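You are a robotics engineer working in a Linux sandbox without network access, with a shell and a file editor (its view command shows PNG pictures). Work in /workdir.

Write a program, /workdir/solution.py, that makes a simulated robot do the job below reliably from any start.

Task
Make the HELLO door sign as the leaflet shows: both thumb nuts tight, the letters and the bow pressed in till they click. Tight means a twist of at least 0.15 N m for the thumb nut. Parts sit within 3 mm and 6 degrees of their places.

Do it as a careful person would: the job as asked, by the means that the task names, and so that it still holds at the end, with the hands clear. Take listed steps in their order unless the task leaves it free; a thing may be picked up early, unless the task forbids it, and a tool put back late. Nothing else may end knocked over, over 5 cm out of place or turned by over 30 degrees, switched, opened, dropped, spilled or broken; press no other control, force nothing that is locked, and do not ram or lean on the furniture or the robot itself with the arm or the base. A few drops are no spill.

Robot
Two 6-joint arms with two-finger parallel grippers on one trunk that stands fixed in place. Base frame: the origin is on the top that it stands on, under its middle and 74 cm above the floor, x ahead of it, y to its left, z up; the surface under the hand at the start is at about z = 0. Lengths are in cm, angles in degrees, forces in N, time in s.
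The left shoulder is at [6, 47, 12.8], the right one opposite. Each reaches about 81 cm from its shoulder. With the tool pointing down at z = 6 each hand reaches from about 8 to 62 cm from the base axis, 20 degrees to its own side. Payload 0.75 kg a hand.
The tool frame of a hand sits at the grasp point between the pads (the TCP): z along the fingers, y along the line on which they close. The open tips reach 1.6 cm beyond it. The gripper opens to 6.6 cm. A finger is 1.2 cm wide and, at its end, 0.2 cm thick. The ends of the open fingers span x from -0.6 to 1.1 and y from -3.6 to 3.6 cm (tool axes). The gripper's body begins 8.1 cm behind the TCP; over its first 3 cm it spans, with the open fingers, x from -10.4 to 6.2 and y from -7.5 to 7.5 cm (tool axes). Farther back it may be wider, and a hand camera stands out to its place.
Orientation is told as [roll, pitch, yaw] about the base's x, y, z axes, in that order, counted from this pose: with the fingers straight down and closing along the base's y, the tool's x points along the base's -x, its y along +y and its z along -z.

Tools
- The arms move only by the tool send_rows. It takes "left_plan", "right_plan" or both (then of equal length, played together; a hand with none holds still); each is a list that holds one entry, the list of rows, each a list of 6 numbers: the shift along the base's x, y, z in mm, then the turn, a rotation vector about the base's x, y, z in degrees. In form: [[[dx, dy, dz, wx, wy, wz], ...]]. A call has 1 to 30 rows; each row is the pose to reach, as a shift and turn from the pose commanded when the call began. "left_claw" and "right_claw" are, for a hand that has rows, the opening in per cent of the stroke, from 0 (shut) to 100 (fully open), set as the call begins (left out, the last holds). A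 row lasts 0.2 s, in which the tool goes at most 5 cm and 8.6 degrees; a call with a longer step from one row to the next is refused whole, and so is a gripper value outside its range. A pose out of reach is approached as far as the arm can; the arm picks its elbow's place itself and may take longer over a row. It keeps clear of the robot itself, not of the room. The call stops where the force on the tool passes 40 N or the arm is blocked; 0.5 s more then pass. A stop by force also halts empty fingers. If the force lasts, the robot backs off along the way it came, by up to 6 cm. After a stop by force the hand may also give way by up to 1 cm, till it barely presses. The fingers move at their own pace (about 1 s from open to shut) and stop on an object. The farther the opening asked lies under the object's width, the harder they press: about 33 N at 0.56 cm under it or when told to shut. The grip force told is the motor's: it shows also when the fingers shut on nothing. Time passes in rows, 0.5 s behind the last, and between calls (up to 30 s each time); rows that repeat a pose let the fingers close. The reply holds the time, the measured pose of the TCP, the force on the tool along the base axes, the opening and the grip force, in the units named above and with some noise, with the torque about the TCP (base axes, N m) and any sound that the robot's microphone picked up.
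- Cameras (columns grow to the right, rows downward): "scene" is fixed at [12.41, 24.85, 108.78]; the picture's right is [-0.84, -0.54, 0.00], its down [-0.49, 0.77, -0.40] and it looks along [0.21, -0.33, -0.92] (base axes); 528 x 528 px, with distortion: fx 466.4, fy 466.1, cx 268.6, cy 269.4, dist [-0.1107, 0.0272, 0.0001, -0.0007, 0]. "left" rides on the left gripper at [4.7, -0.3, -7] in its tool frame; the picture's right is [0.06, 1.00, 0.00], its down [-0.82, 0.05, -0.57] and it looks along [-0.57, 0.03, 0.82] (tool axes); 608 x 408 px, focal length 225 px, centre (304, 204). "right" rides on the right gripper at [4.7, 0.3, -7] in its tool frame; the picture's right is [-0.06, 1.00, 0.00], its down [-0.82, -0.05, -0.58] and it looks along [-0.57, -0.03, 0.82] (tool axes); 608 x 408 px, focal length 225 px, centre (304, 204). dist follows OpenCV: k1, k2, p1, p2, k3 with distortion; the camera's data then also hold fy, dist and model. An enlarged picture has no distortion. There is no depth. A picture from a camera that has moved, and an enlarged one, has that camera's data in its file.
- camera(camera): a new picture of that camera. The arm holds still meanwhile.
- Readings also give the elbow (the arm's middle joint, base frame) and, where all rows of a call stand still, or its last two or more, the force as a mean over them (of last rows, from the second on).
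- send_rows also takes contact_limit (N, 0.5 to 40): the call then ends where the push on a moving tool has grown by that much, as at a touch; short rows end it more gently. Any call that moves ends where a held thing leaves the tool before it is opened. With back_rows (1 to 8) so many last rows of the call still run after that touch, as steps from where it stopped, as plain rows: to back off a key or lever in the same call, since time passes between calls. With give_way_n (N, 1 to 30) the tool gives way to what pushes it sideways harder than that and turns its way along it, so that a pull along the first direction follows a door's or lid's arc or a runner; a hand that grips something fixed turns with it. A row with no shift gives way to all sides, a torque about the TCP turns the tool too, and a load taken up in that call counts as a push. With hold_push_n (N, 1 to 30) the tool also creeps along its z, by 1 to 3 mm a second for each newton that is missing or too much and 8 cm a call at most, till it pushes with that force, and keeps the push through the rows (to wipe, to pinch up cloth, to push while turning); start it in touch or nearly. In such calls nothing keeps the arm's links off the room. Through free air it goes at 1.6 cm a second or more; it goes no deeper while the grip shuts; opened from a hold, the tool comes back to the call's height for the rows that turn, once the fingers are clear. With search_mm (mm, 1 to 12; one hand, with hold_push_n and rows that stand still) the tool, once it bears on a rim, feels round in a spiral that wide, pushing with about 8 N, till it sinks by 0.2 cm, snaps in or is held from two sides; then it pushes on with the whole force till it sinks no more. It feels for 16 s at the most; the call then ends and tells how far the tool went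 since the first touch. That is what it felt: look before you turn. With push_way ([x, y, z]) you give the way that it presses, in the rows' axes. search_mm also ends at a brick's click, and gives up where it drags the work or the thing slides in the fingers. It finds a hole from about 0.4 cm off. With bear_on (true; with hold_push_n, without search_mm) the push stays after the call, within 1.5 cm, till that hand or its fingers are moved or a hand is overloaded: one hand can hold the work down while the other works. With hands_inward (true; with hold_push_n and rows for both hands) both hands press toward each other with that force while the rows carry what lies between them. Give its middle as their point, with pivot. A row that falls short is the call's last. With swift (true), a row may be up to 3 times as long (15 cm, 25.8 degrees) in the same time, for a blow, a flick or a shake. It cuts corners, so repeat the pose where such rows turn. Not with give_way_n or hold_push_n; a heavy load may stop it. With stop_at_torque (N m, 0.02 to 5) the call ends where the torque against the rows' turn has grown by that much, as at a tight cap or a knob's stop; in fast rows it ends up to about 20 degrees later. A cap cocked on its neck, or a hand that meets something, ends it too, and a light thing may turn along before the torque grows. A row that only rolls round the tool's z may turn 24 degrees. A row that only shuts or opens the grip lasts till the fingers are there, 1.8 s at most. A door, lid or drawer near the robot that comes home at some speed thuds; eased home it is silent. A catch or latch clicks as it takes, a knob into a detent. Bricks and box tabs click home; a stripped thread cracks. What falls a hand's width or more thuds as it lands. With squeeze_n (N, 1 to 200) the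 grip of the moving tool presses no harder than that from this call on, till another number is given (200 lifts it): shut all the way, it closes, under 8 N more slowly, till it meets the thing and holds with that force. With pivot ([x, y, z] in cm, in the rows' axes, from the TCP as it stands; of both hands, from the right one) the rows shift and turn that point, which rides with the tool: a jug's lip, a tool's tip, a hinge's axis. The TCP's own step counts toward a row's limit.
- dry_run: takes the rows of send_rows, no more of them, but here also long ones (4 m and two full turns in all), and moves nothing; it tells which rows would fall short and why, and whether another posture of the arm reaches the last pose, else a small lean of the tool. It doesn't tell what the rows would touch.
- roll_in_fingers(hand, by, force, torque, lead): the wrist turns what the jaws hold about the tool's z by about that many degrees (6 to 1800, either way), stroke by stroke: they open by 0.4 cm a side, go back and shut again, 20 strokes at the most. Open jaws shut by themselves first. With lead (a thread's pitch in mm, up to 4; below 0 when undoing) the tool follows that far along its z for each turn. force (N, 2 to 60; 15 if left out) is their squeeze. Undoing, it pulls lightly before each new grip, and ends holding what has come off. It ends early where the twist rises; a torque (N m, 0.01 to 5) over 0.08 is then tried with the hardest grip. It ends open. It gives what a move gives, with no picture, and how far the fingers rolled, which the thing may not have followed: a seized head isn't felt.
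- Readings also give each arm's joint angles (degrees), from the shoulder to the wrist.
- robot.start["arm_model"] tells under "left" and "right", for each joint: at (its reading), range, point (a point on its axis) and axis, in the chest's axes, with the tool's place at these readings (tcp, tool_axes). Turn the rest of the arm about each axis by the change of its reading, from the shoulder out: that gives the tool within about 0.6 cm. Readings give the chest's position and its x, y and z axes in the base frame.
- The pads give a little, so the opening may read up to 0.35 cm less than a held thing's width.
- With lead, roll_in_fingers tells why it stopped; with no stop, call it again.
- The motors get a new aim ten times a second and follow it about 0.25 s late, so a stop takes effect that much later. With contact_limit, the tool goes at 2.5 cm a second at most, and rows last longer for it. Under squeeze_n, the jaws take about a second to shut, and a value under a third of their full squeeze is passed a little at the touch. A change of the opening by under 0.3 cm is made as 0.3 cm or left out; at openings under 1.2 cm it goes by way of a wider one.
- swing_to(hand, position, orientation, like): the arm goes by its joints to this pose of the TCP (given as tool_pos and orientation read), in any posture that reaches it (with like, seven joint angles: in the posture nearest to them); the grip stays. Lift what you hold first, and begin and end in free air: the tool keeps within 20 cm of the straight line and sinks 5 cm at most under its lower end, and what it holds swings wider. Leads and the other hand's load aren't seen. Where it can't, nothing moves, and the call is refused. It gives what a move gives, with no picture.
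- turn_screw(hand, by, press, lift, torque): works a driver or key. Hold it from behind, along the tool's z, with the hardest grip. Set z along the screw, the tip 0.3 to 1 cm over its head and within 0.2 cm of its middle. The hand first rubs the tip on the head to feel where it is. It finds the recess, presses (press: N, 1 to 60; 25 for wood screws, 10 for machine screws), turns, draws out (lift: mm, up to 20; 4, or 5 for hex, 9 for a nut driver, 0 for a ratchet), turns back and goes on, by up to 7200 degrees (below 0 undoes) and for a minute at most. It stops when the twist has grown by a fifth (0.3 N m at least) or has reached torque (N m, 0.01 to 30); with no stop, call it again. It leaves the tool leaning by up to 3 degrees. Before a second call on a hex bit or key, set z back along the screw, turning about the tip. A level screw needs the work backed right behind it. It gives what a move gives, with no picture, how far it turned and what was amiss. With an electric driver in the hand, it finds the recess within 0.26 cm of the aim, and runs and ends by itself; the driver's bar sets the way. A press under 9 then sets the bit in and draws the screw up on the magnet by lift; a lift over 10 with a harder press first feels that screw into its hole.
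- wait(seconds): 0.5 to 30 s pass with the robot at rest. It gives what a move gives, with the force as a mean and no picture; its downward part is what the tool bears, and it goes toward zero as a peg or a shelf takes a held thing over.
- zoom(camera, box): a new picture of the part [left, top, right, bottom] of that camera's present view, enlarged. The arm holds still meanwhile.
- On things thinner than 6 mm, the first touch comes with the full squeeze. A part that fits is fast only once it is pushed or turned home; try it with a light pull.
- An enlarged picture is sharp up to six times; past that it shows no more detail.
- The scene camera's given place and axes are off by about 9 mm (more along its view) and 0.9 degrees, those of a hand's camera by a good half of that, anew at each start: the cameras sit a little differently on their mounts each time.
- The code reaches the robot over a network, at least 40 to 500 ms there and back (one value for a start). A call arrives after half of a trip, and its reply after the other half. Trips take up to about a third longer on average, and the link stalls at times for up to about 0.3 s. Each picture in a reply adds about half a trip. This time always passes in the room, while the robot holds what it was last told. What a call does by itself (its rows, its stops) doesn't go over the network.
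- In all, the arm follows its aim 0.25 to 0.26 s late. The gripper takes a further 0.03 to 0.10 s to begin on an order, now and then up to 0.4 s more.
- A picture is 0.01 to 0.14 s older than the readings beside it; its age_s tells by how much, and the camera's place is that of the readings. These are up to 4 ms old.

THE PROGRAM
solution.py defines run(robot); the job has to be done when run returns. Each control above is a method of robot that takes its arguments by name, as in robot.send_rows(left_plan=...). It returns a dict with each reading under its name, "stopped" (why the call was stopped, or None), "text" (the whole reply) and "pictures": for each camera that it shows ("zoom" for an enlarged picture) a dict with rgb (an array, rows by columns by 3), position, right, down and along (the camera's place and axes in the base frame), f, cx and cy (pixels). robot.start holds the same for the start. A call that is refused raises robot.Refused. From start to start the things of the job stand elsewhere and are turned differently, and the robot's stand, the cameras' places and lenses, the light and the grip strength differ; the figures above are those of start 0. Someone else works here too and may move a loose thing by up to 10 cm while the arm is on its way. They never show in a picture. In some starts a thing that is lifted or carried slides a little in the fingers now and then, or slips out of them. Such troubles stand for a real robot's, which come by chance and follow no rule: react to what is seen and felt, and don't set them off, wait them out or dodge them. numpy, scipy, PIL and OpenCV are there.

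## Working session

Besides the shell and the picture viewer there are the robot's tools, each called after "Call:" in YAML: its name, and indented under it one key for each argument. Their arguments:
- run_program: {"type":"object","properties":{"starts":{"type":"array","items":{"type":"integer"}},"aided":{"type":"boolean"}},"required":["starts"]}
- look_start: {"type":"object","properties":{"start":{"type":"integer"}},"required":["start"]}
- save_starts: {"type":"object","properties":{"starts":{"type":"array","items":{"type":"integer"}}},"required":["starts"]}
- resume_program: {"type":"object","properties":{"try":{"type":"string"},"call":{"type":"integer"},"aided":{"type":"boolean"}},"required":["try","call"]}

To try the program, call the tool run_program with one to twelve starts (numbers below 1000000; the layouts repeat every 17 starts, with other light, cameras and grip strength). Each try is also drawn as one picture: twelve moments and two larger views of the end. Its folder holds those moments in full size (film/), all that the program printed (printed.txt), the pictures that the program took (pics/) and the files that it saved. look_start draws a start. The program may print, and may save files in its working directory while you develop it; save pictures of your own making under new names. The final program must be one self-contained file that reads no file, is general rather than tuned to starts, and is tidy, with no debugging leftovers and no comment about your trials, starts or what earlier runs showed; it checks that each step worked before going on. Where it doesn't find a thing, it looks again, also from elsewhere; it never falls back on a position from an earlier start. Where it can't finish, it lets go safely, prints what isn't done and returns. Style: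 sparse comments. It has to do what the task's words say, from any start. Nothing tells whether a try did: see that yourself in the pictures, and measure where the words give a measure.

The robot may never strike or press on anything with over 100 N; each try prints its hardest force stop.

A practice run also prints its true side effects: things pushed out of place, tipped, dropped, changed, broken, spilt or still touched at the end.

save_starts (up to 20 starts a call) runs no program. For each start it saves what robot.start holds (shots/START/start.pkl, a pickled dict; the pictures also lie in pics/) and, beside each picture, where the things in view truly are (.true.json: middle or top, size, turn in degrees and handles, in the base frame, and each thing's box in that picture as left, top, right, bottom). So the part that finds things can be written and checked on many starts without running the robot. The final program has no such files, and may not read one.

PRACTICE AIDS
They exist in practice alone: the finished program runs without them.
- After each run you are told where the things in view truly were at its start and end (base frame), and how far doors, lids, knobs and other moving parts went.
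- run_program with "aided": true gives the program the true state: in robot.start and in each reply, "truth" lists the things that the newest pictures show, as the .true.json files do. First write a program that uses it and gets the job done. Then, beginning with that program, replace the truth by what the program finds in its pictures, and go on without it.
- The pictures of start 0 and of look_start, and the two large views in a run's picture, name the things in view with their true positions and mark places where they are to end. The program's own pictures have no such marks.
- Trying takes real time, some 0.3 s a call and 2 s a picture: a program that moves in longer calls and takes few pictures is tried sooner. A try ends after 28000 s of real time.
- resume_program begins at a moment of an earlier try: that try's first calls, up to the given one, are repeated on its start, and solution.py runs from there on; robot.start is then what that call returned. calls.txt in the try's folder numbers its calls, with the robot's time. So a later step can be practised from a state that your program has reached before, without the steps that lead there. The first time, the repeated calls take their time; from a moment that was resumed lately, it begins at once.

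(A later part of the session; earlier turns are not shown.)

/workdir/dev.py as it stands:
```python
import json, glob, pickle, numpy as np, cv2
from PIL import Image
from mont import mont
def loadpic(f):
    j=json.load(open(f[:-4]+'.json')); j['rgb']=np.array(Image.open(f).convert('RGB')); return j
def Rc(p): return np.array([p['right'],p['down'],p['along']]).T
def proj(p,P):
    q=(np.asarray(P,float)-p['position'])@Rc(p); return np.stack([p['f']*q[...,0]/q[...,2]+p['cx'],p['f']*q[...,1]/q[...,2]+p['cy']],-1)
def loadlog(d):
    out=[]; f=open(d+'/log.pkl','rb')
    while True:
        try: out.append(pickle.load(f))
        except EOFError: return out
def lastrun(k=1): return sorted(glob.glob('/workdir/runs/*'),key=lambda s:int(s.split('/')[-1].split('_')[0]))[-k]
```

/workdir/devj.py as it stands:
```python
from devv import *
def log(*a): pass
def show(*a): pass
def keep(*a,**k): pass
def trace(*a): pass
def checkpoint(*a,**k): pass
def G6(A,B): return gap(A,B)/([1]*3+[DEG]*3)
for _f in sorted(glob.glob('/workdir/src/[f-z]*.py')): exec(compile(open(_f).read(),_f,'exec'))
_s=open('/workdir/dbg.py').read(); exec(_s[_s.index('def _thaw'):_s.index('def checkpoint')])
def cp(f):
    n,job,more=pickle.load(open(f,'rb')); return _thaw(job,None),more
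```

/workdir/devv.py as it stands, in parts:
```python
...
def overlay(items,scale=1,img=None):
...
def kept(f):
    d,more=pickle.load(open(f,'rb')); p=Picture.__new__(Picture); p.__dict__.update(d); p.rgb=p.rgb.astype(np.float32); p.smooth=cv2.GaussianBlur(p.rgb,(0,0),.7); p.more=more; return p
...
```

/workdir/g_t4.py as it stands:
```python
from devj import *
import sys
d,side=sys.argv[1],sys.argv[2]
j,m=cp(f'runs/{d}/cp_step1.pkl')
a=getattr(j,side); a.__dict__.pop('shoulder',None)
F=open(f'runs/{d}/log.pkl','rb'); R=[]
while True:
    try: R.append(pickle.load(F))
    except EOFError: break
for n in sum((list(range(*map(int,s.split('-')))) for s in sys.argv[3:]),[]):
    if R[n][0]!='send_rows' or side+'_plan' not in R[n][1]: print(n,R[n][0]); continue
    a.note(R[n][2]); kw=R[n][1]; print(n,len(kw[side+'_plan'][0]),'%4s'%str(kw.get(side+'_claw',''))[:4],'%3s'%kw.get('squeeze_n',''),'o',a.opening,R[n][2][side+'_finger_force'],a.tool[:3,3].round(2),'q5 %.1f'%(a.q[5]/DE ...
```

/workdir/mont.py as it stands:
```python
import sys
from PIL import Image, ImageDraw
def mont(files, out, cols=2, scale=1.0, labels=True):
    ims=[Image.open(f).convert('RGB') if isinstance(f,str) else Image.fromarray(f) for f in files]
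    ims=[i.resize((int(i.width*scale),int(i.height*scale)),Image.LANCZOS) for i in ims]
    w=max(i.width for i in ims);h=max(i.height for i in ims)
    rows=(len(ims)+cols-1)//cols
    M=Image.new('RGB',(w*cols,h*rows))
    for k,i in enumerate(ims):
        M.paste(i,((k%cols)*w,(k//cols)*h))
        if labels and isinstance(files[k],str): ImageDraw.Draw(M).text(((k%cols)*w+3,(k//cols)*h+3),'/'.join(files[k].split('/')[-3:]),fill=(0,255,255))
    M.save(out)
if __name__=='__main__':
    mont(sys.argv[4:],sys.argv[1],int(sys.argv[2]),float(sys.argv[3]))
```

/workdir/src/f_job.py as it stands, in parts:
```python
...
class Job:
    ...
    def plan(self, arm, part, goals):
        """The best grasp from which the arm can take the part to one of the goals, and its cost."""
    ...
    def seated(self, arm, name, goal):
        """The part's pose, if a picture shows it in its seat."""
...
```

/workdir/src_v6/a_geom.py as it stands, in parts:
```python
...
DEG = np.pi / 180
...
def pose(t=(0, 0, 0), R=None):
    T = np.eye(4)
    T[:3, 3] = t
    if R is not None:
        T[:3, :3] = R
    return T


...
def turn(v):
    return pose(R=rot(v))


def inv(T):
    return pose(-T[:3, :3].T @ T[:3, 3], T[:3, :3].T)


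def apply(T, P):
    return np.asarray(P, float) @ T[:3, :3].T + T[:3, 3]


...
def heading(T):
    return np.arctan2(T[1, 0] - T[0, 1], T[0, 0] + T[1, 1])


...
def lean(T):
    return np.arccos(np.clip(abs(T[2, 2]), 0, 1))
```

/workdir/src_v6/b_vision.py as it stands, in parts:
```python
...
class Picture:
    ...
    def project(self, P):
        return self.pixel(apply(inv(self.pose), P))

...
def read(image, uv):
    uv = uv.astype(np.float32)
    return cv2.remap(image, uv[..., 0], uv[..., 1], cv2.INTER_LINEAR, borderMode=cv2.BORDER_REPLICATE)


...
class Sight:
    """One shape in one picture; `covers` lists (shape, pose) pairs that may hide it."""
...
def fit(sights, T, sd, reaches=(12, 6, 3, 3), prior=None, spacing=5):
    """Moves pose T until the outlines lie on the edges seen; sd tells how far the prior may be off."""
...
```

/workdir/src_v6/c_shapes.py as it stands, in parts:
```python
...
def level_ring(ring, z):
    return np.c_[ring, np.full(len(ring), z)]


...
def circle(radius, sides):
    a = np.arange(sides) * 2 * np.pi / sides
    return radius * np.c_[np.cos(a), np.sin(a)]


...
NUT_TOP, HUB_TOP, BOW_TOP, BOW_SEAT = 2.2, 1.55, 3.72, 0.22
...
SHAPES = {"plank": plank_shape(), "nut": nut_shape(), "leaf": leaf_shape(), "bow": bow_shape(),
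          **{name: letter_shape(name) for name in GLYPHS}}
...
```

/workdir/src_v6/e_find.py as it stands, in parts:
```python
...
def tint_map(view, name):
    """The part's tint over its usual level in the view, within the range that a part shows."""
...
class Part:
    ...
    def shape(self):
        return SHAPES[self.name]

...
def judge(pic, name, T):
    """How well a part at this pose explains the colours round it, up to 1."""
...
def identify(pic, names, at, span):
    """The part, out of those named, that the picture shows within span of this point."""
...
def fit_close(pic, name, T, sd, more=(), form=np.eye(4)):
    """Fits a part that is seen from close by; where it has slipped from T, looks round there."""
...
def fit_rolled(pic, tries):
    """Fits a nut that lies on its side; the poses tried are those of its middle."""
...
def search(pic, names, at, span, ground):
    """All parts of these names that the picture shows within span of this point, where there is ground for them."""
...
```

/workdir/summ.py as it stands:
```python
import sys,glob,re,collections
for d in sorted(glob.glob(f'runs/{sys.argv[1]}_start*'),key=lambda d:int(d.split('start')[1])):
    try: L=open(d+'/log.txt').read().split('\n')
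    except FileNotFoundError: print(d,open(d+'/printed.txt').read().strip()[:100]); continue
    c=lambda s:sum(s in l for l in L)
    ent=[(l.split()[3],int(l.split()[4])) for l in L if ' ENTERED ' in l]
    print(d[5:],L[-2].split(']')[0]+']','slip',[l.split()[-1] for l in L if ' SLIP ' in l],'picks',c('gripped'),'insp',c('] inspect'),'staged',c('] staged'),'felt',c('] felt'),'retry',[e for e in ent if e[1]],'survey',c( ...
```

```bash
cd /workdir && python3 summ.py 035 | cut -c1-260
```

```text
035_start50 [577 1132s] slip [] picks 14 insp 16 staged 4 felt 4 retry [] survey 1 reach 0 fstop 0 thud 0 | The sign is made.
035_start51 ] slip ['leaf'] picks 12 insp 12 staged 3 felt 3 retry [('E', 1)] survey 1 reach 0 fstop 0 thud 0 | Stopped: no leaf is to be seen. Not fitted: leaf, bow
035_start52 [608 1160s] slip [] picks 14 insp 14 staged 4 felt 3 retry [('nut', 1)] survey 1 reach 0 fstop 0 thud 0 | The sign is made.
035_start53 [611 1118s] slip [] picks 14 insp 15 staged 4 felt 1 retry [] survey 1 reach 0 fstop 0 thud 0 | The sign is made.
035_start54 [563 1220s] slip ['L'] picks 14 insp 14 staged 3 felt 4 retry [] survey 1 reach 0 fstop 0 thud 0 | The sign is made.
035_start55 [574 1112s] slip [] picks 13 insp 13 staged 3 felt 6 retry [] survey 1 reach 0 fstop 0 thud 0 | The sign is made.
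035_start56 ] slip ['leaf', 'bow', 'bow', 'bow', 'bow', 'bow', 'bow', 'bow'] picks 17 insp 17 staged 4 felt 0 retry [('plank', 2)] survey 1 reach 0 fstop 50 thud 0 | Stopped: the bow won't go into its place. Not fitted: bow
035_start57 [612 1327s] slip [] picks 15 insp 18 staged 5 felt 2 retry [('nut', 1)] survey 1 reach 0 fstop 0 thud 0 | The sign is made.
035_start58 [570 1103s] slip [] picks 14 insp 14 staged 4 felt 2 retry [] survey 1 reach 0 fstop 0 thud 0 | The sign is made.
035_start59 [616 1308s] slip ['leaf'] picks 15 insp 18 staged 4 felt 5 retry [] survey 1 reach 0 fstop 0 thud 0 | The sign is made.
035_start60 [616 1471s] slip [] picks 14 insp 16 staged 4 felt 3 retry [('plank', 2)] survey 1 reach 0 fstop 0 thud 0 | The sign is made.
035_start61 [592 1118s] slip [] picks 15 insp 15 staged 5 felt 5 retry [] survey 1 reach 0 fstop 0 thud 0 | The sign is made.
```

```bash
cd /workdir && ls runs/035_start51/k05[3-7]* ; ls runs/035_start56/o05[7-9]* runs/035_start56/o06[0-4]* runs/035_start56/k05[7-9]* runs/035_start56/k06[0-4]*; cat > g_k.py <<'EOF'
import sys
from devj import *
ims=[]
for f in sys.argv[2:]:
    p=kept(f); n='v/%s.png'%os.path.basename(f)[:-4]; cv2.imwrite(n,p.rgb.astype(np.uint8)[...,::-1]); ims.append(n)
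os.system('python3 mont.py m.png 3 %s '%sys.argv[1]+' '.join(ims))
EOF
python3 g_k.py 0.8 $(ls runs/035_start51/k05[3-7]* | head -6)
```

```text
runs/035_start51/k0538_158_seated.pkl
runs/035_start51/k0540_159_lost.pkl
runs/035_start51/k0542_160_lost.pkl
runs/035_start51/k0545_161_lost.pkl
runs/035_start51/k0550_162_look.pkl
runs/035_start51/k0552_163_look.pkl
runs/035_start51/k0554_164_look.pkl
runs/035_start51/k0556_165_look.pkl
runs/035_start51/k0558_166_look.pkl
runs/035_start51/k0562_167_look.pkl
runs/035_start51/k0564_168_look.pkl
runs/035_start51/k0566_169_look.pkl
runs/035_start51/k0568_170_look.pkl
runs/035_start51/k0570_171_look.pkl
runs/035_start51/k0572_172_look.pkl
runs/035_start51/k0574_173_look.pkl
runs/035_start51/k0576_174_look.pkl
runs/035_start56/k0571_171_pre.pkl
runs/035_start56/k0582_172_lost.pkl
runs/035_start56/k0585_173_inspect.pkl
runs/035_start56/k0588_175_pre.pkl
runs/035_start56/k0607_177_inspect.pkl
runs/035_start56/k0609_179_pre.pkl
runs/035_start56/k0618_181_enter.pkl
runs/035_start56/k0637_188_seated.pkl
runs/035_start56/o0571_170bow.jpg
runs/035_start56/o0588_174bow.jpg
runs/035_start56/o0596_176bow.jpg
runs/035_start56/o0609_178bow.jpg
runs/035_start56/o0617_180round.jpg
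runs/035_start56/o0618_182bow.jpg
runs/035_start56/o0618_183mouth.jpg
runs/035_start56/o0618_184sign.jpg
runs/035_start56/o0622_185bow.jpg
runs/035_start56/o0623_186sign.jpg
runs/035_start56/o0637_187bow.jpg
```

View /workdir/m.png

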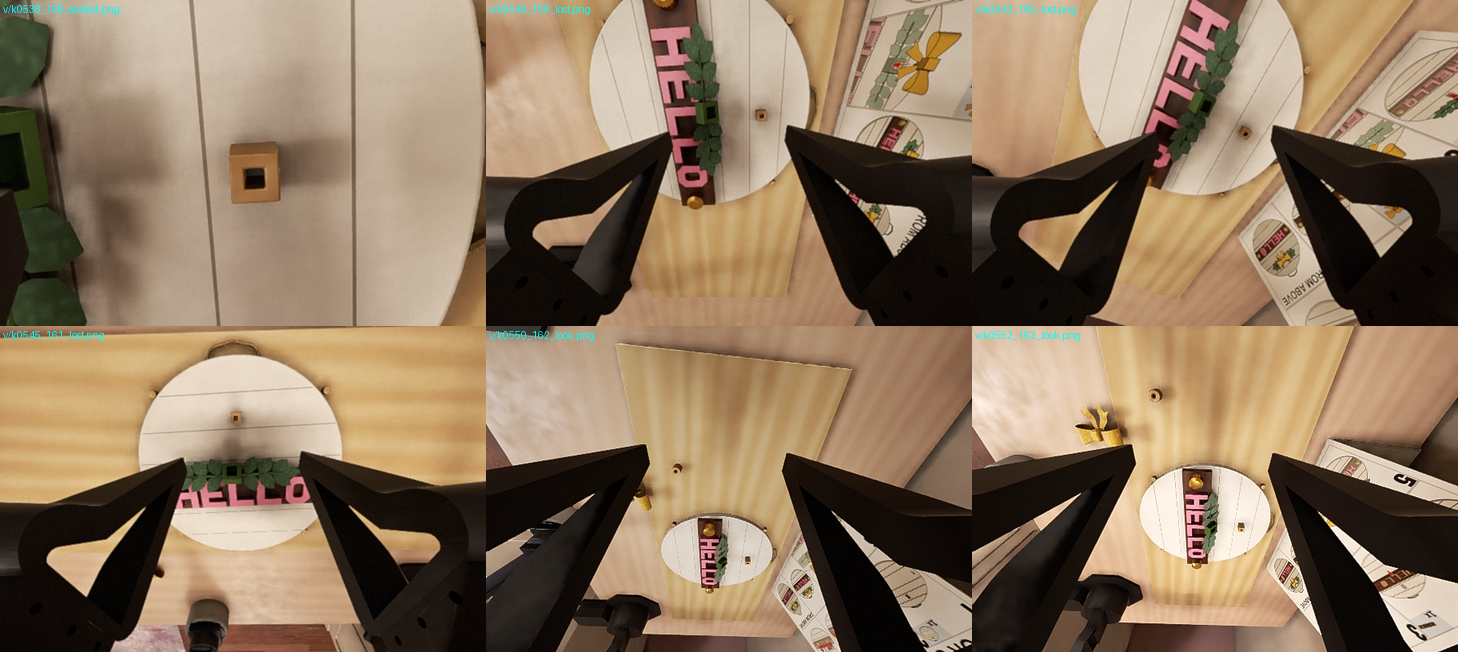

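```bash
cd /workdir && cat > g_leaf.py <<'EOF'
from devj import *
import devv; devv.show=show
j,_=cp('runs/035_start51/cp_held8.pkl')
ims=[]
for f in sorted(glob.glob('runs/035_start51/k05*_lost.pkl'))+sorted(glob.glob('runs/035_start51/k05*_look.pkl'))[6:8]:
    p=kept(f); at=p.more['at']
    ps=search(p,['leaf'],at,15,j.ground)
    q=identify(p,['leaf'],np.array([38.7,-7.8,4.6]),5)
    print(f,[(round(q.score,2),q.middle) for q in ps],'ident',round(q.score,2),round(judge(p,'leaf',q.T),2),q.middle,round(lean(q.T)/DEG),heading(q.T)/DEG)
    view=p.plan(np.array([38.7,-7.8,4.6]),16,0.08); lv=tint_map(view,'leaf')
    cv2.imwrite('v/d%d.png'%len(ims),np.hstack([overlay([(Sight(p,SHAPES['leaf']),q.T)])[:400,100:500,::-1],cv2.cvtColor(((lv+.1)/.55*255).astype(np.uint8),cv2.COLOR_GRAY2BGR)[:400,:400]])); ims.append('v/d%d.png'%len(ims))
os.system('python3 mont.py m.png 2 0.9 '+' '.join(ims[:4]))
EOF
python3 g_leaf.py
```

```text
runs/035_start51/k0540_159_lost.pkl [] ident 0.56 0.74 [36.662 -6.033  5.109] 3 88.49631623046832
runs/035_start51/k0542_160_lost.pkl [] ident 0.53 0.69 [36.628 -6.038  5.119] 2 88.3003523679933
runs/035_start51/k0545_161_lost.pkl [(0.65, array([36.39 , -6.124,  4.088]))] ident 0.66 0.8 [36.988 -6.196  5.585] 1 89.50497903208277
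runs/035_start51/k0564_168_look.pkl [] ident 0.47 0.58 [36.984 -4.937  4.62 ] 2 83.43181903771266
runs/035_start51/k0566_169_look.pkl [] ident 0.39 0.49 [37.478 -5.36   4.458] 1 89.10604788191381
```

View /workdir/m.png

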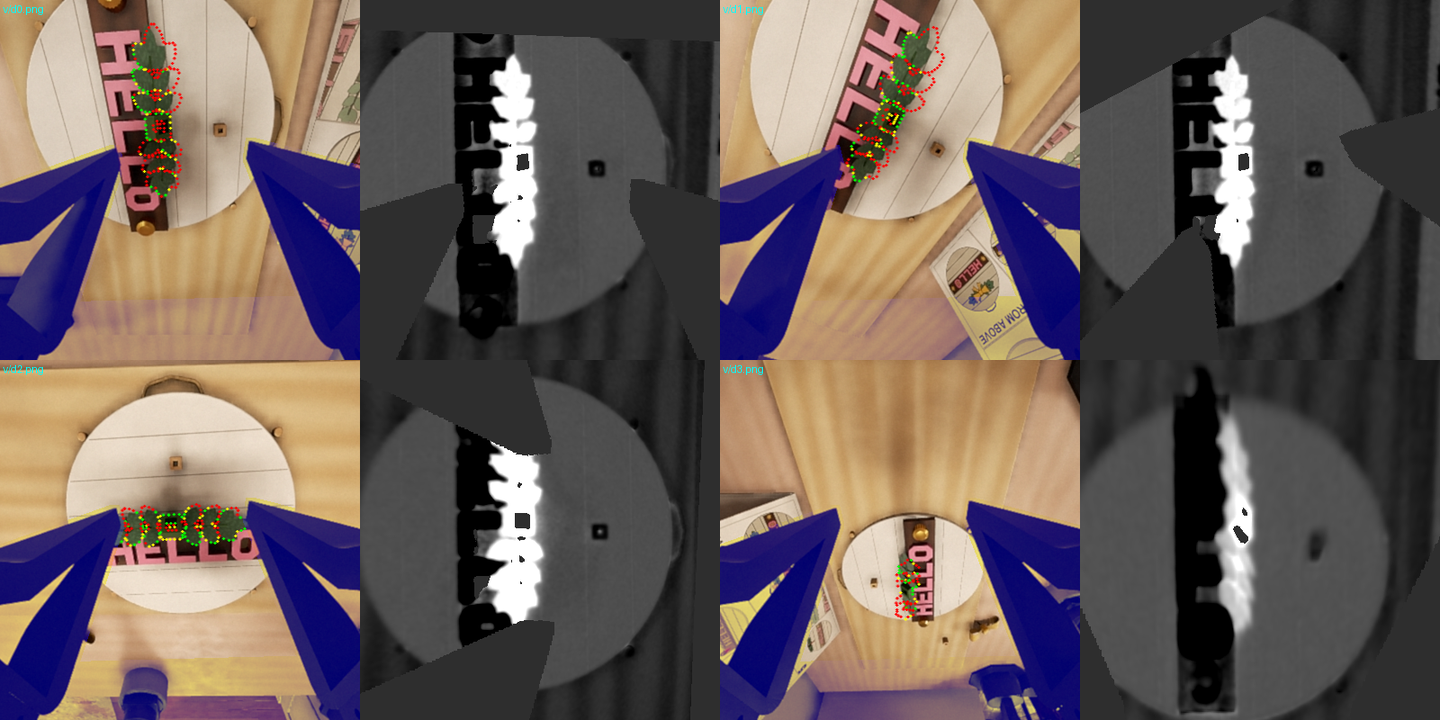

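```bash
cd /workdir && cat > g_leaf2.py <<'EOF'
from devj import *
import devv; devv.show=show
j,_=cp('runs/035_start51/cp_held8.pkl')
for f in sorted(glob.glob('runs/035_start51/k05*_lost.pkl')):
    p=kept(f); q=identify(p,['leaf'],np.array([38.7,-7.8,4.6]),5)
    c=pose(q.shape.middle)
    for roll in (-60,-45,-30,-15,0,15,30,45,60):
        F=fit([Sight(p,q.shape,offset=inv(c))],q.T@c@turn(X*roll*DEG),[1,1,.7,.3,.06,.3],(12,8,4,3),spacing=3)
        print(f[-20:],roll,round(F.share,2),round(judge(p,'leaf',F.T@inv(c)),2),F.T[:3,3],F.T[:3,2],round(lean(F.T)/DEG))
EOF
python3 g_leaf2.py; cd runs/035_start56; python3 ../../mont.py ../../m.png 3 0.8 o0571_170bow.jpg o0588_174bow.jpg o0596_176bow.jpg o0609_178bow.jpg o0618_182bow.jpg o0622_185bow.jpg o0637_187bow.jpg o0650*bow.jpg o0683*bow.jpg
```

```text
1/k0540_159_lost.pkl -60 0.47 0.76 [36.494 -6.028  4.812] [-0.548 -0.04   0.836] 33
1/k0540_159_lost.pkl -45 0.49 0.78 [36.346 -6.01   4.641] [-0.488 -0.029  0.872] 29
1/k0540_159_lost.pkl -30 0.48 0.77 [36.333 -6.001  4.783] [-0.485 -0.016  0.875] 29
1/k0540_159_lost.pkl -15 0.48 0.77 [36.323 -6.008  4.672] [-0.479 -0.021  0.877] 29
1/k0540_159_lost.pkl 0 0.48 0.77 [36.312 -6.005  4.669] [-0.474 -0.021  0.88 ] 28
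1/k0540_159_lost.pkl 15 0.75 0.81 [36.681 -6.01   5.003] [0.719 0.017 0.695] 46
1/k0540_159_lost.pkl 30 0.76 0.81 [36.682 -6.01   5.002] [0.719 0.016 0.694] 46
1/k0540_159_lost.pkl 45 0.75 0.81 [36.681 -6.01   5.002] [0.721 0.016 0.693] 46
1/k0540_159_lost.pkl 60 0.75 0.81 [36.681 -6.011  5.002] [0.722 0.015 0.692] 46
1/k0542_160_lost.pkl -60 0.5 0.75 [36.291 -6.045  4.481] [-0.692 -0.05   0.72 ] 44
1/k0542_160_lost.pkl -45 0.51 0.75 [36.274 -6.039  4.481] [-0.683 -0.049  0.729] 43
1/k0542_160_lost.pkl -30 0.5 0.76 [36.265 -6.036  4.47 ] [-0.678 -0.041  0.734] 43
1/k0542_160_lost.pkl -15 0.5 0.76 [36.264 -6.034  4.472] [-0.677 -0.044  0.735] 43
1/k0542_160_lost.pkl 0 0.35 0.69 [36.608 -6.045  5.244] [-0.017 -0.052  0.999] 3
1/k0542_160_lost.pkl 15 0.76 0.8 [36.588 -6.042  4.906] [0.724 0.018 0.689] 46
1/k0542_160_lost.pkl 30 0.76 0.81 [36.588 -6.04   4.91 ] [0.725 0.017 0.688] 46
1/k0542_160_lost.pkl 45 0.76 0.81 [36.589 -6.042  4.913] [0.726 0.017 0.687] 47
1/k0542_160_lost.pkl 60 0.76 0.81 [36.59  -6.042  4.916] [0.727 0.017 0.686] 47
1/k0545_161_lost.pkl -60 0.38 0.36 [36.852 -6.187  5.968] [-0.855 -0.021  0.519] 59
1/k0545_161_lost.pkl -45 0.55 0.8 [37.105 -6.201  6.165] [-0.117 -0.021  0.993] 7
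1/k0545_161_lost.pkl -30 0.54 0.79 [37.081 -6.199  6.095] [-0.104 -0.018  0.994] 6
1/k0545_161_lost.pkl -15 0.53 0.79 [37.112 -6.209  6.048] [-0.055 -0.024  0.998] 3
1/k0545_161_lost.pkl 0 0.54 0.79 [37.118 -6.209  6.009] [-0.033 -0.022  0.999] 2
1/k0545_161_lost.pkl 15 0.52 0.79 [37.148 -6.204  5.908] [ 0.052 -0.014  0.999] 3
1/k0545_161_lost.pkl 30 0.71 0.84 [36.852 -6.164  4.969] [0.716 0.008 0.698] 46
1/k0545_161_lost.pkl 45 0.71 0.83 [36.855 -6.168  4.98 ] [0.717 0.007 0.697] 46
1/k0545_161_lost.pkl 60 0.71 0.83 [36.855 -6.166  4.973] [0.72  0.007 0.694] 46
```

View /workdir/m.png

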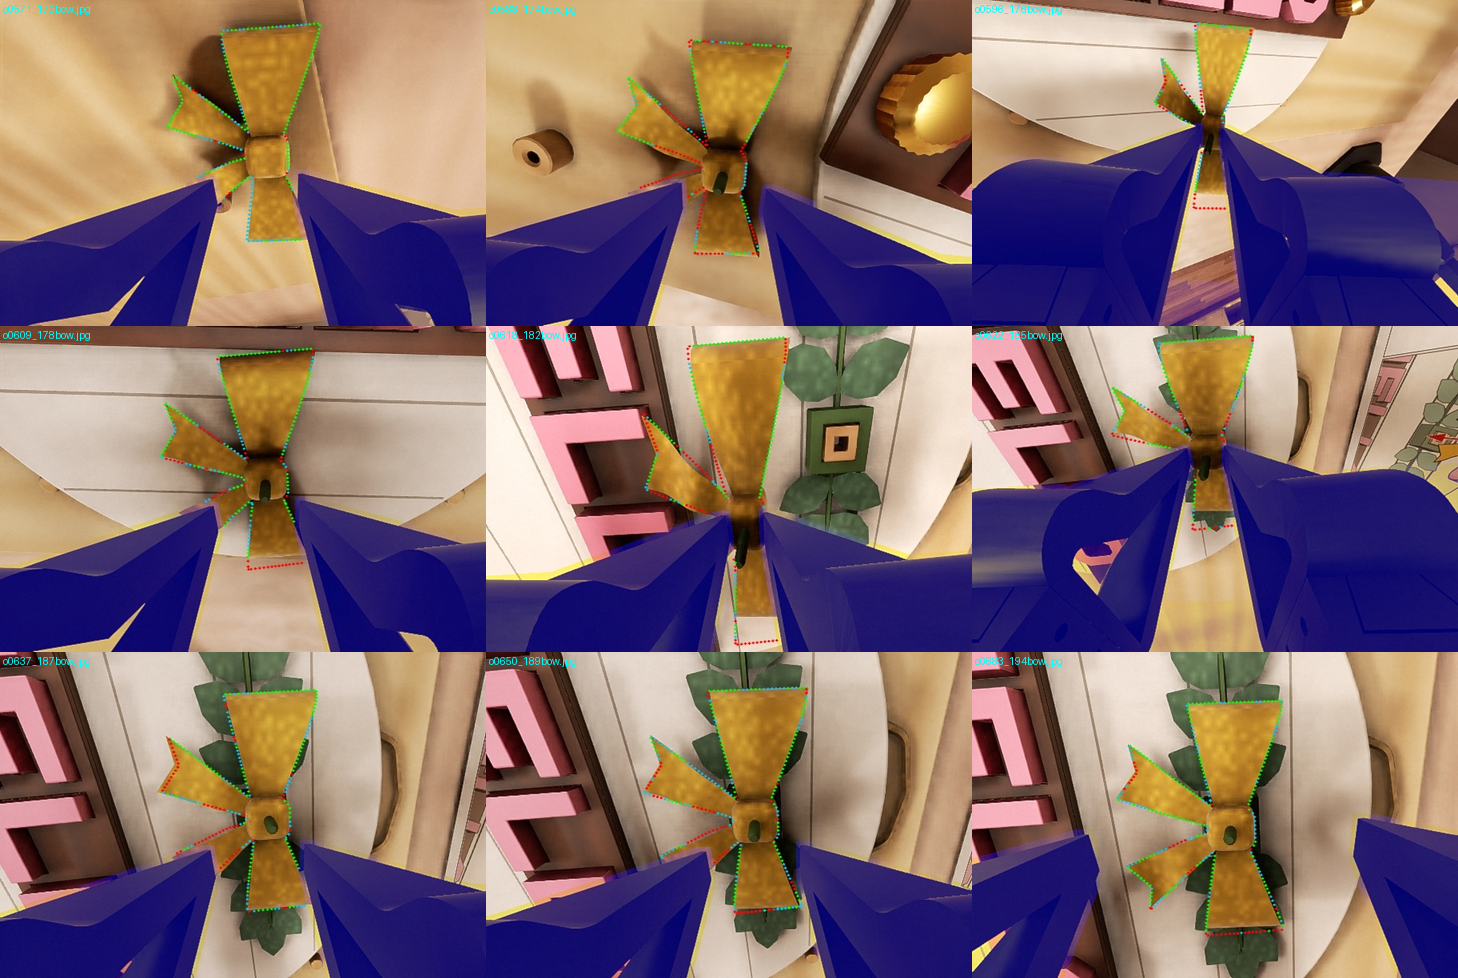

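```bash
cd /workdir && for d in runs/02[2-9]_* runs/030_* runs/035_*; do [ -f $d/log.txt ] || continue; awk -v d=$d '/left the tool/&&/stopped right|stopped left/{s=1} /SLIP/{ if(s){print d,$0; want=2}; s=0} want&&/inspect/{print "      ",substr($0,1,150); want--} want&&/checkpoint step/{want=0}' $d/log.txt; done | cut -c1-170
```

```text
runs/025_start1 [164 347s] SLIP nut
       [170 356s] inspect nut [ 52.8  -36.54   1.8 ] []
       [172 359s] inspect nut [ 54.97 -34.51   2.  ] [('nut', 0.94, array([ 54.99, -34.51,   2.06]), 3)]
runs/025_start1 [466 836s] SLIP nut
runs/025_start4 [441 900s] SLIP leaf
       [452 925s] inspect leaf [ 35.41 -19.28   4.27] [('leaf', 0.74, array([ 35.39, -19.26,   4.74]), 21)]
runs/026_start11 [32 63s] SLIP plank
       [39 79s] inspect plank [51.02 19.26  1.37] [('plank', 0.83, array([50.97, 19.24,  1.41]), 1)]
       [58 118s] inspect plank [31.31 -7.71  2.49] [('plank', 0.86, array([31.43, -7.55,  2.57]), 0)]
runs/026_start12 [551 1141s] SLIP bow
       [560 1153s] inspect bow [39.3  -8.92  5.13] [('bow', 0.86, array([39.33, -8.89,  5.22]), 39)]
       [575 1181s] inspect bow [25.98 -3.26  4.68] [('bow', 0.93, array([25.28, -3.83,  4.47]), 24)]
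runs/026_start4 [34 72s] SLIP plank
       [40 84s] inspect plank [49.39 21.84  1.62] [('plank', 0.83, array([49.37, 21.72,  1.57]), 0)]
       [61 132s] inspect plank [ 31.4  -11.24   2.74] [('plank', 0.87, array([ 31.11, -10.98,   2.58]), 1)]
runs/029_start19 [55 123s] SLIP plank
runs/030_start26 [181 358s] SLIP nut
       [187 367s] inspect nut [ 42.63 -35.01   2.09] [('nut', 0.93, array([ 42.54, -34.99,   2.18]), 3)]
       [205 405s] inspect nut [28.8  -0.3   3.31] [('nut', 0.96, array([29.  , -0.31,  3.3 ]), 8)]
runs/030_start30 [201 442s] SLIP nut
       [207 452s] inspect nut [ 31.47 -49.98   2.07] [('nut', 0.94, array([ 31.5 , -49.97,   2.2 ]), 3)]
runs/030_start30 [214 465s] SLIP nut
       [220 475s] inspect nut [ 31.4  -49.96   2.16] [('nut', 0.93, array([ 31.34, -49.94,   2.38]), 5)]
       [238 522s] inspect nut [29.61  0.25  3.26] [('nut', 0.93, array([29.38, -0.06,  3.29]), 7)]
runs/030_start30 [544 1167s] SLIP leaf
       [551 1184s] inspect leaf [28.69 -3.77  3.3 ] [('leaf', 0.88, array([28.62, -3.91,  3.29]), 0)]
runs/030_start40 [561 1258s] SLIP bow
       [586 1329s] inspect bow [ 35.55 -10.8    4.29] []
       [603 1381s] inspect bow [ 35.47 -10.77   4.25] []
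runs/030_start44 [748 1200s] SLIP nut
runs/035_start51 [533 1232s] SLIP leaf
runs/035_start56 [531 1097s] SLIP leaf
       [538 1113s] inspect leaf [35.12 -5.87  5.6 ] [('leaf', 0.86, array([35.25, -5.63,  5.71]), 0)]
runs/035_start56 [578 1193s] SLIP bow
       [585 1213s] inspect bow [29.01 11.58  3.31] [('bow', 0.87, array([29.09, 12.54,  2.42]), 5)]
       [607 1263s] inspect bow [26.45 -5.51  4.12] [('bow', 0.87, array([26.48, -6.54,  4.25]), 4)]
runs/035_start59 [494 1034s] SLIP leaf
       [500 1042s] inspect leaf [35.24 14.5   2.27] [('leaf', 0.88, array([35.25, 14.51,  2.17]), 1)]
       [520 1090s] inspect leaf [29.41 -4.31  2.96] [('leaf', 0.86, array([29.4 , -4.  ,  3.27]), 1)]
```

```bash
cd /workdir && grep -h "SLIP" -B3 runs/029_*/log.txt runs/030_*/log.txt runs/035_start54/log.txt | grep -v "^--" | cut -c1-150 | grep -B2 "SLIP [HELO]" | head -30; python3 g_t4.py 035_start56 right 576-578 | cut -c1-200 | head -50; python3 g_t4.py 035_start51 right 531-533 | cut -c1-200 | head -30
```

```text
[381 859s] down [-0.05 -0.09 -0.35  0.47  2.05  1.6 ] [-0.3  7.5 -1. ]
[384 863s] seated? L 0.89 306 [ 0.9  -0.9   0.46 -0.07 -0.28 -5.23]
[384 863s] SLIP L
576 6          o 1.17 33.6 [22.32 16.3   8.63] q5 2.7 tw 0.01 F [11.  0.  0.] 
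577 5          o 1.17 32.9 [22.37 16.23 11.27] q5 2.7 tw -0.02 F [-14.   0.   4.] 
531 6          o 2.5 31.2 [26.95 -2.09  7.89] q5 147.2 tw 0.00 F [-1. -1.  3.] 
532 4          o 2.5 31.0 [26.92 -2.04  9.45] q5 147.2 tw 0.00 F [3. 2. 2.] 
```

```bash
cd /workdir && cat > g_flip.py <<'EOF'
from devj import *
import devv; devv.show=show
def spot(pic, T):
    inner, outer = (read(pic.smooth, pic.project(apply(T, np.array([level_ring(circle(r, 16), 0) for r in radii])))).max(2)
                    for radii in ((0.1, 0.2, 0.3, 0.4), (0.6, 0.7)))
    return np.percentile(inner, 15)/np.percentile(outer, 30)
R={'nut':[],'bow':[]}
for f in sorted(glob.glob('runs/03[05]_start*/k*_pre.pkl')+glob.glob('runs/029_start*/k*_pre.pkl')):
    d,more=pickle.load(open(f,'rb')); name,T=more['part']
    if name in R:
        p=kept(f); R[name].append((round(float(spot(p,T@pose(Z*{'nut':NUT_TOP,'bow':BOW_TOP}[name]))),2),f[5:26]))
for n in R: print(n,len(R[n]),sorted(R[n])[:8])
for f in sorted(glob.glob('runs/032_start2/k*bore.pkl')):
    p=kept(f); T=fit_rolled(p,[p.more['T']@pose(SHAPES['nut'].middle)]).T@pose(-SHAPES['nut'].middle); print(f,spot(p,T))
for f in sorted(glob.glob('runs/035_start56/k0[67]*seated.pkl'))[:5]+['runs/035_start56/k0588_175_pre.pkl','runs/035_start56/k0609_179_pre.pkl']:
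    p=kept(f); T=p.more['goal'] if 'goal' in p.more else p.more['part'][1]
    U=fit_close(p,'bow',T,[.3,.3,.4,.1,.1,.05]); F=fit_close(p,'bow',U.T@pose(Z*2.82)@turn(Y*np.pi)@pose(-Z*2.82),[.3,.3,.4,.15,.15,.05])
    print(f,round(U.share,2),spot(p,U.T@pose(Z*BOW_TOP)),'flipped',round(F.share,2),round(lean(F.T)/DEG),F.T[:3,2],apply(F.T,Z*2.82),spot(p,F.T@pose(Z*1.92)))
EOF
python3 g_flip.py; cat src/a_geom.py | sed -n 1,79p
```

```text
nut 127 [(0.47, '035_start56/k0196_055'), (0.55, '030_start29/k0204_053'), (0.59, '030_start29/k0186_049'), (0.61, '030_start33/k0205_052'), (0.61, '035_start55/k0183_049'), (0.64, '030_start29/k0072_023'), (0.72, '029_start28/k0069_021'), (0.72, '035_start52/k0188_056')]
bow 62 [(0.19, '035_start56/k0609_179'), (0.23, '035_start56/k0588_175'), (0.24, '035_start56/k0710_206'), (0.62, '030_start29/k0703_214'), (0.71, '035_start53/k0584_168'), (0.8, '030_start42/k0621_173'), (0.84, '029_start28/k0610_180'), (0.86, '035_start53/k0560_164')]
runs/032_start2/k0094_006_bore.pkl 0.030425739
runs/032_start2/k0097_009_bore.pkl 0.03828202
runs/032_start2/k0103_015_bore.pkl 0.06077083
runs/032_start2/k0107_018_bore.pkl 1.0053
runs/032_start2/k0111_021_bore.pkl 0.028889813
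runs/032_start2/k0117_027_bore.pkl 0.05463665
runs/035_start56/k0637_188_seated.pkl 0.72 0.3075204 flipped 0.95 1 [-0.008 -0.01  -1.   ] [44.73  -6.77   5.214] 0.3189589
runs/035_start56/k0650_190_seated.pkl 0.74 0.32393047 flipped 0.94 1 [-0.02  -0.006 -1.   ] [44.623 -6.83   5.21 ] 0.3278225
runs/035_start56/k0665_192_seated.pkl 0.68 0.27770582 flipped 0.96 1 [-0.014 -0.003 -1.   ] [44.713 -6.752  5.161] 0.27541
runs/035_start56/k0683_195_seated.pkl 0.8 0.27222997 flipped 0.96 2 [-0.035  0.001 -0.999] [44.541 -6.832  5.174] 0.2774708
runs/035_start56/k0684_197_seated.pkl 0.81 0.30035535 flipped 0.96 2 [-0.037  0.002 -0.999] [44.55  -6.832  5.171] 0.30865598
runs/035_start56/k0588_175_pre.pkl 0.67 0.24641468 flipped 0.92 2 [ 0.009  0.035 -0.999] [29.372 11.313  2.022] 0.19620018
runs/035_start56/k0609_179_pre.pkl 0.73 0.2021215 flipped 0.9 2 [-0.037  0.005 -0.999] [26.576 -7.812  3.57 ] 0.17580841
"""Builds the HELLO door sign: plank, thumb nuts, letters, leaf spray, bow.

Lengths are in cm, angles in radians unless named otherwise. Poses are 4 x 4 matrices.
"""
import copy
import re

import cv2
import numpy as np
from scipy.spatial.transform import Rotation

DEG = np.pi / 180
X, Y, Z = np.eye(3)


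# ---------------------------------------------------------------- poses

def pose(t=(0, 0, 0), R=None):
    T = np.eye(4)
    T[:3, 3] = t
    if R is not None:
        T[:3, :3] = R
    return T


def rot(v):
    return cv2.Rodrigues(np.asarray(v, float))[0]


def rotvec(R):
    return Rotation.from_matrix(R[:3, :3]).as_rotvec()


def turn(v):
    return pose(R=rot(v))


def inv(T):
    return pose(-T[:3, :3].T @ T[:3, 3], T[:3, :3].T)


def apply(T, P):
    return np.asarray(P, float) @ T[:3, :3].T + T[:3, 3]


def step(v):
    return pose(v[:3], rot(v[3:]))


def gap(A, B):
    """B as seen from A: shift and rotation vector."""
    D = inv(A) @ B
    return np.r_[D[:3, 3], rotvec(D)]


def norm(v):
    return float(np.linalg.norm(v))


def unit(v):
    return np.asarray(v, float) / norm(v)


def align(a, b):
    """The least rotation that takes direction a to b."""
    axis = np.cross(a, b)
    return rot(axis / max(norm(axis), 1e-9) * np.arctan2(norm(axis), np.dot(a, b)))


def heading(T):
    return np.arctan2(T[1, 0] - T[0, 1], T[0, 0] + T[1, 1])


def flat(x, y, z, yaw):
    return pose((x, y, z), rot(Z * yaw))


def lean(T):
    return np.arccos(np.clip(abs(T[2, 2]), 0, 1))
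```

```bash
cd /workdir && cat > g_flip2.py <<'EOF'
from devj import *
import devv; devv.show=show
R=[]
for f in sorted(glob.glob('runs/03[045]_start*/k*_pre.pkl')+glob.glob('runs/029_start*/k*_pre.pkl')):
    d,more=pickle.load(open(f,'rb')); name,T=more['part']
    if name=='bow':
        p=kept(f)
        U=fit_close(p,'bow',T,[.3,.3,.3,.1,.1,.05]); F=fit_close(p,'bow',U.T@pose(Z*2.82)@turn(Y*np.pi)@pose(-Z*2.82),[.3,.3,.3,.1,.1,.05])
        R.append((round(F.share-U.share,2),round(U.share,2),round(lean(U.T)/DEG),f[5:26]))
print(len(R)); print(*sorted(R)[::-1][:10],sep='\n')
EOF
python3 g_flip2.py; cat runs/029_*/log.txt runs/030_*/log.txt runs/035_start5[0-57-9]/log.txt runs/035_start6*/log.txt | awk '/pressed/{f=$4} /SNAPPED/{print $4,f}' | sort | uniq -c
```

```text
64
(0.25, 0.67, 10, '035_start56/k0588_175')
(0.21, 0.72, 5, '035_start56/k0710_206')
(0.17, 0.73, 11, '035_start56/k0609_179')
(-0.1, 0.95, 37, '029_start32/k0794_234')
(-0.1, 0.93, 25, '029_start28/k0590_176')
(-0.11, 0.92, 26, '030_start45/k0526_155')
(-0.13, 0.95, 37, '030_start42/k0597_169')
(-0.13, 0.93, 36, '034_start40/k0600_014')
(-0.15, 0.95, 37, '029_start25/k0641_186')
(-0.15, 0.95, 22, '030_start29/k0703_214')
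     59 True 14
     77 True 22
      5 True 30
```

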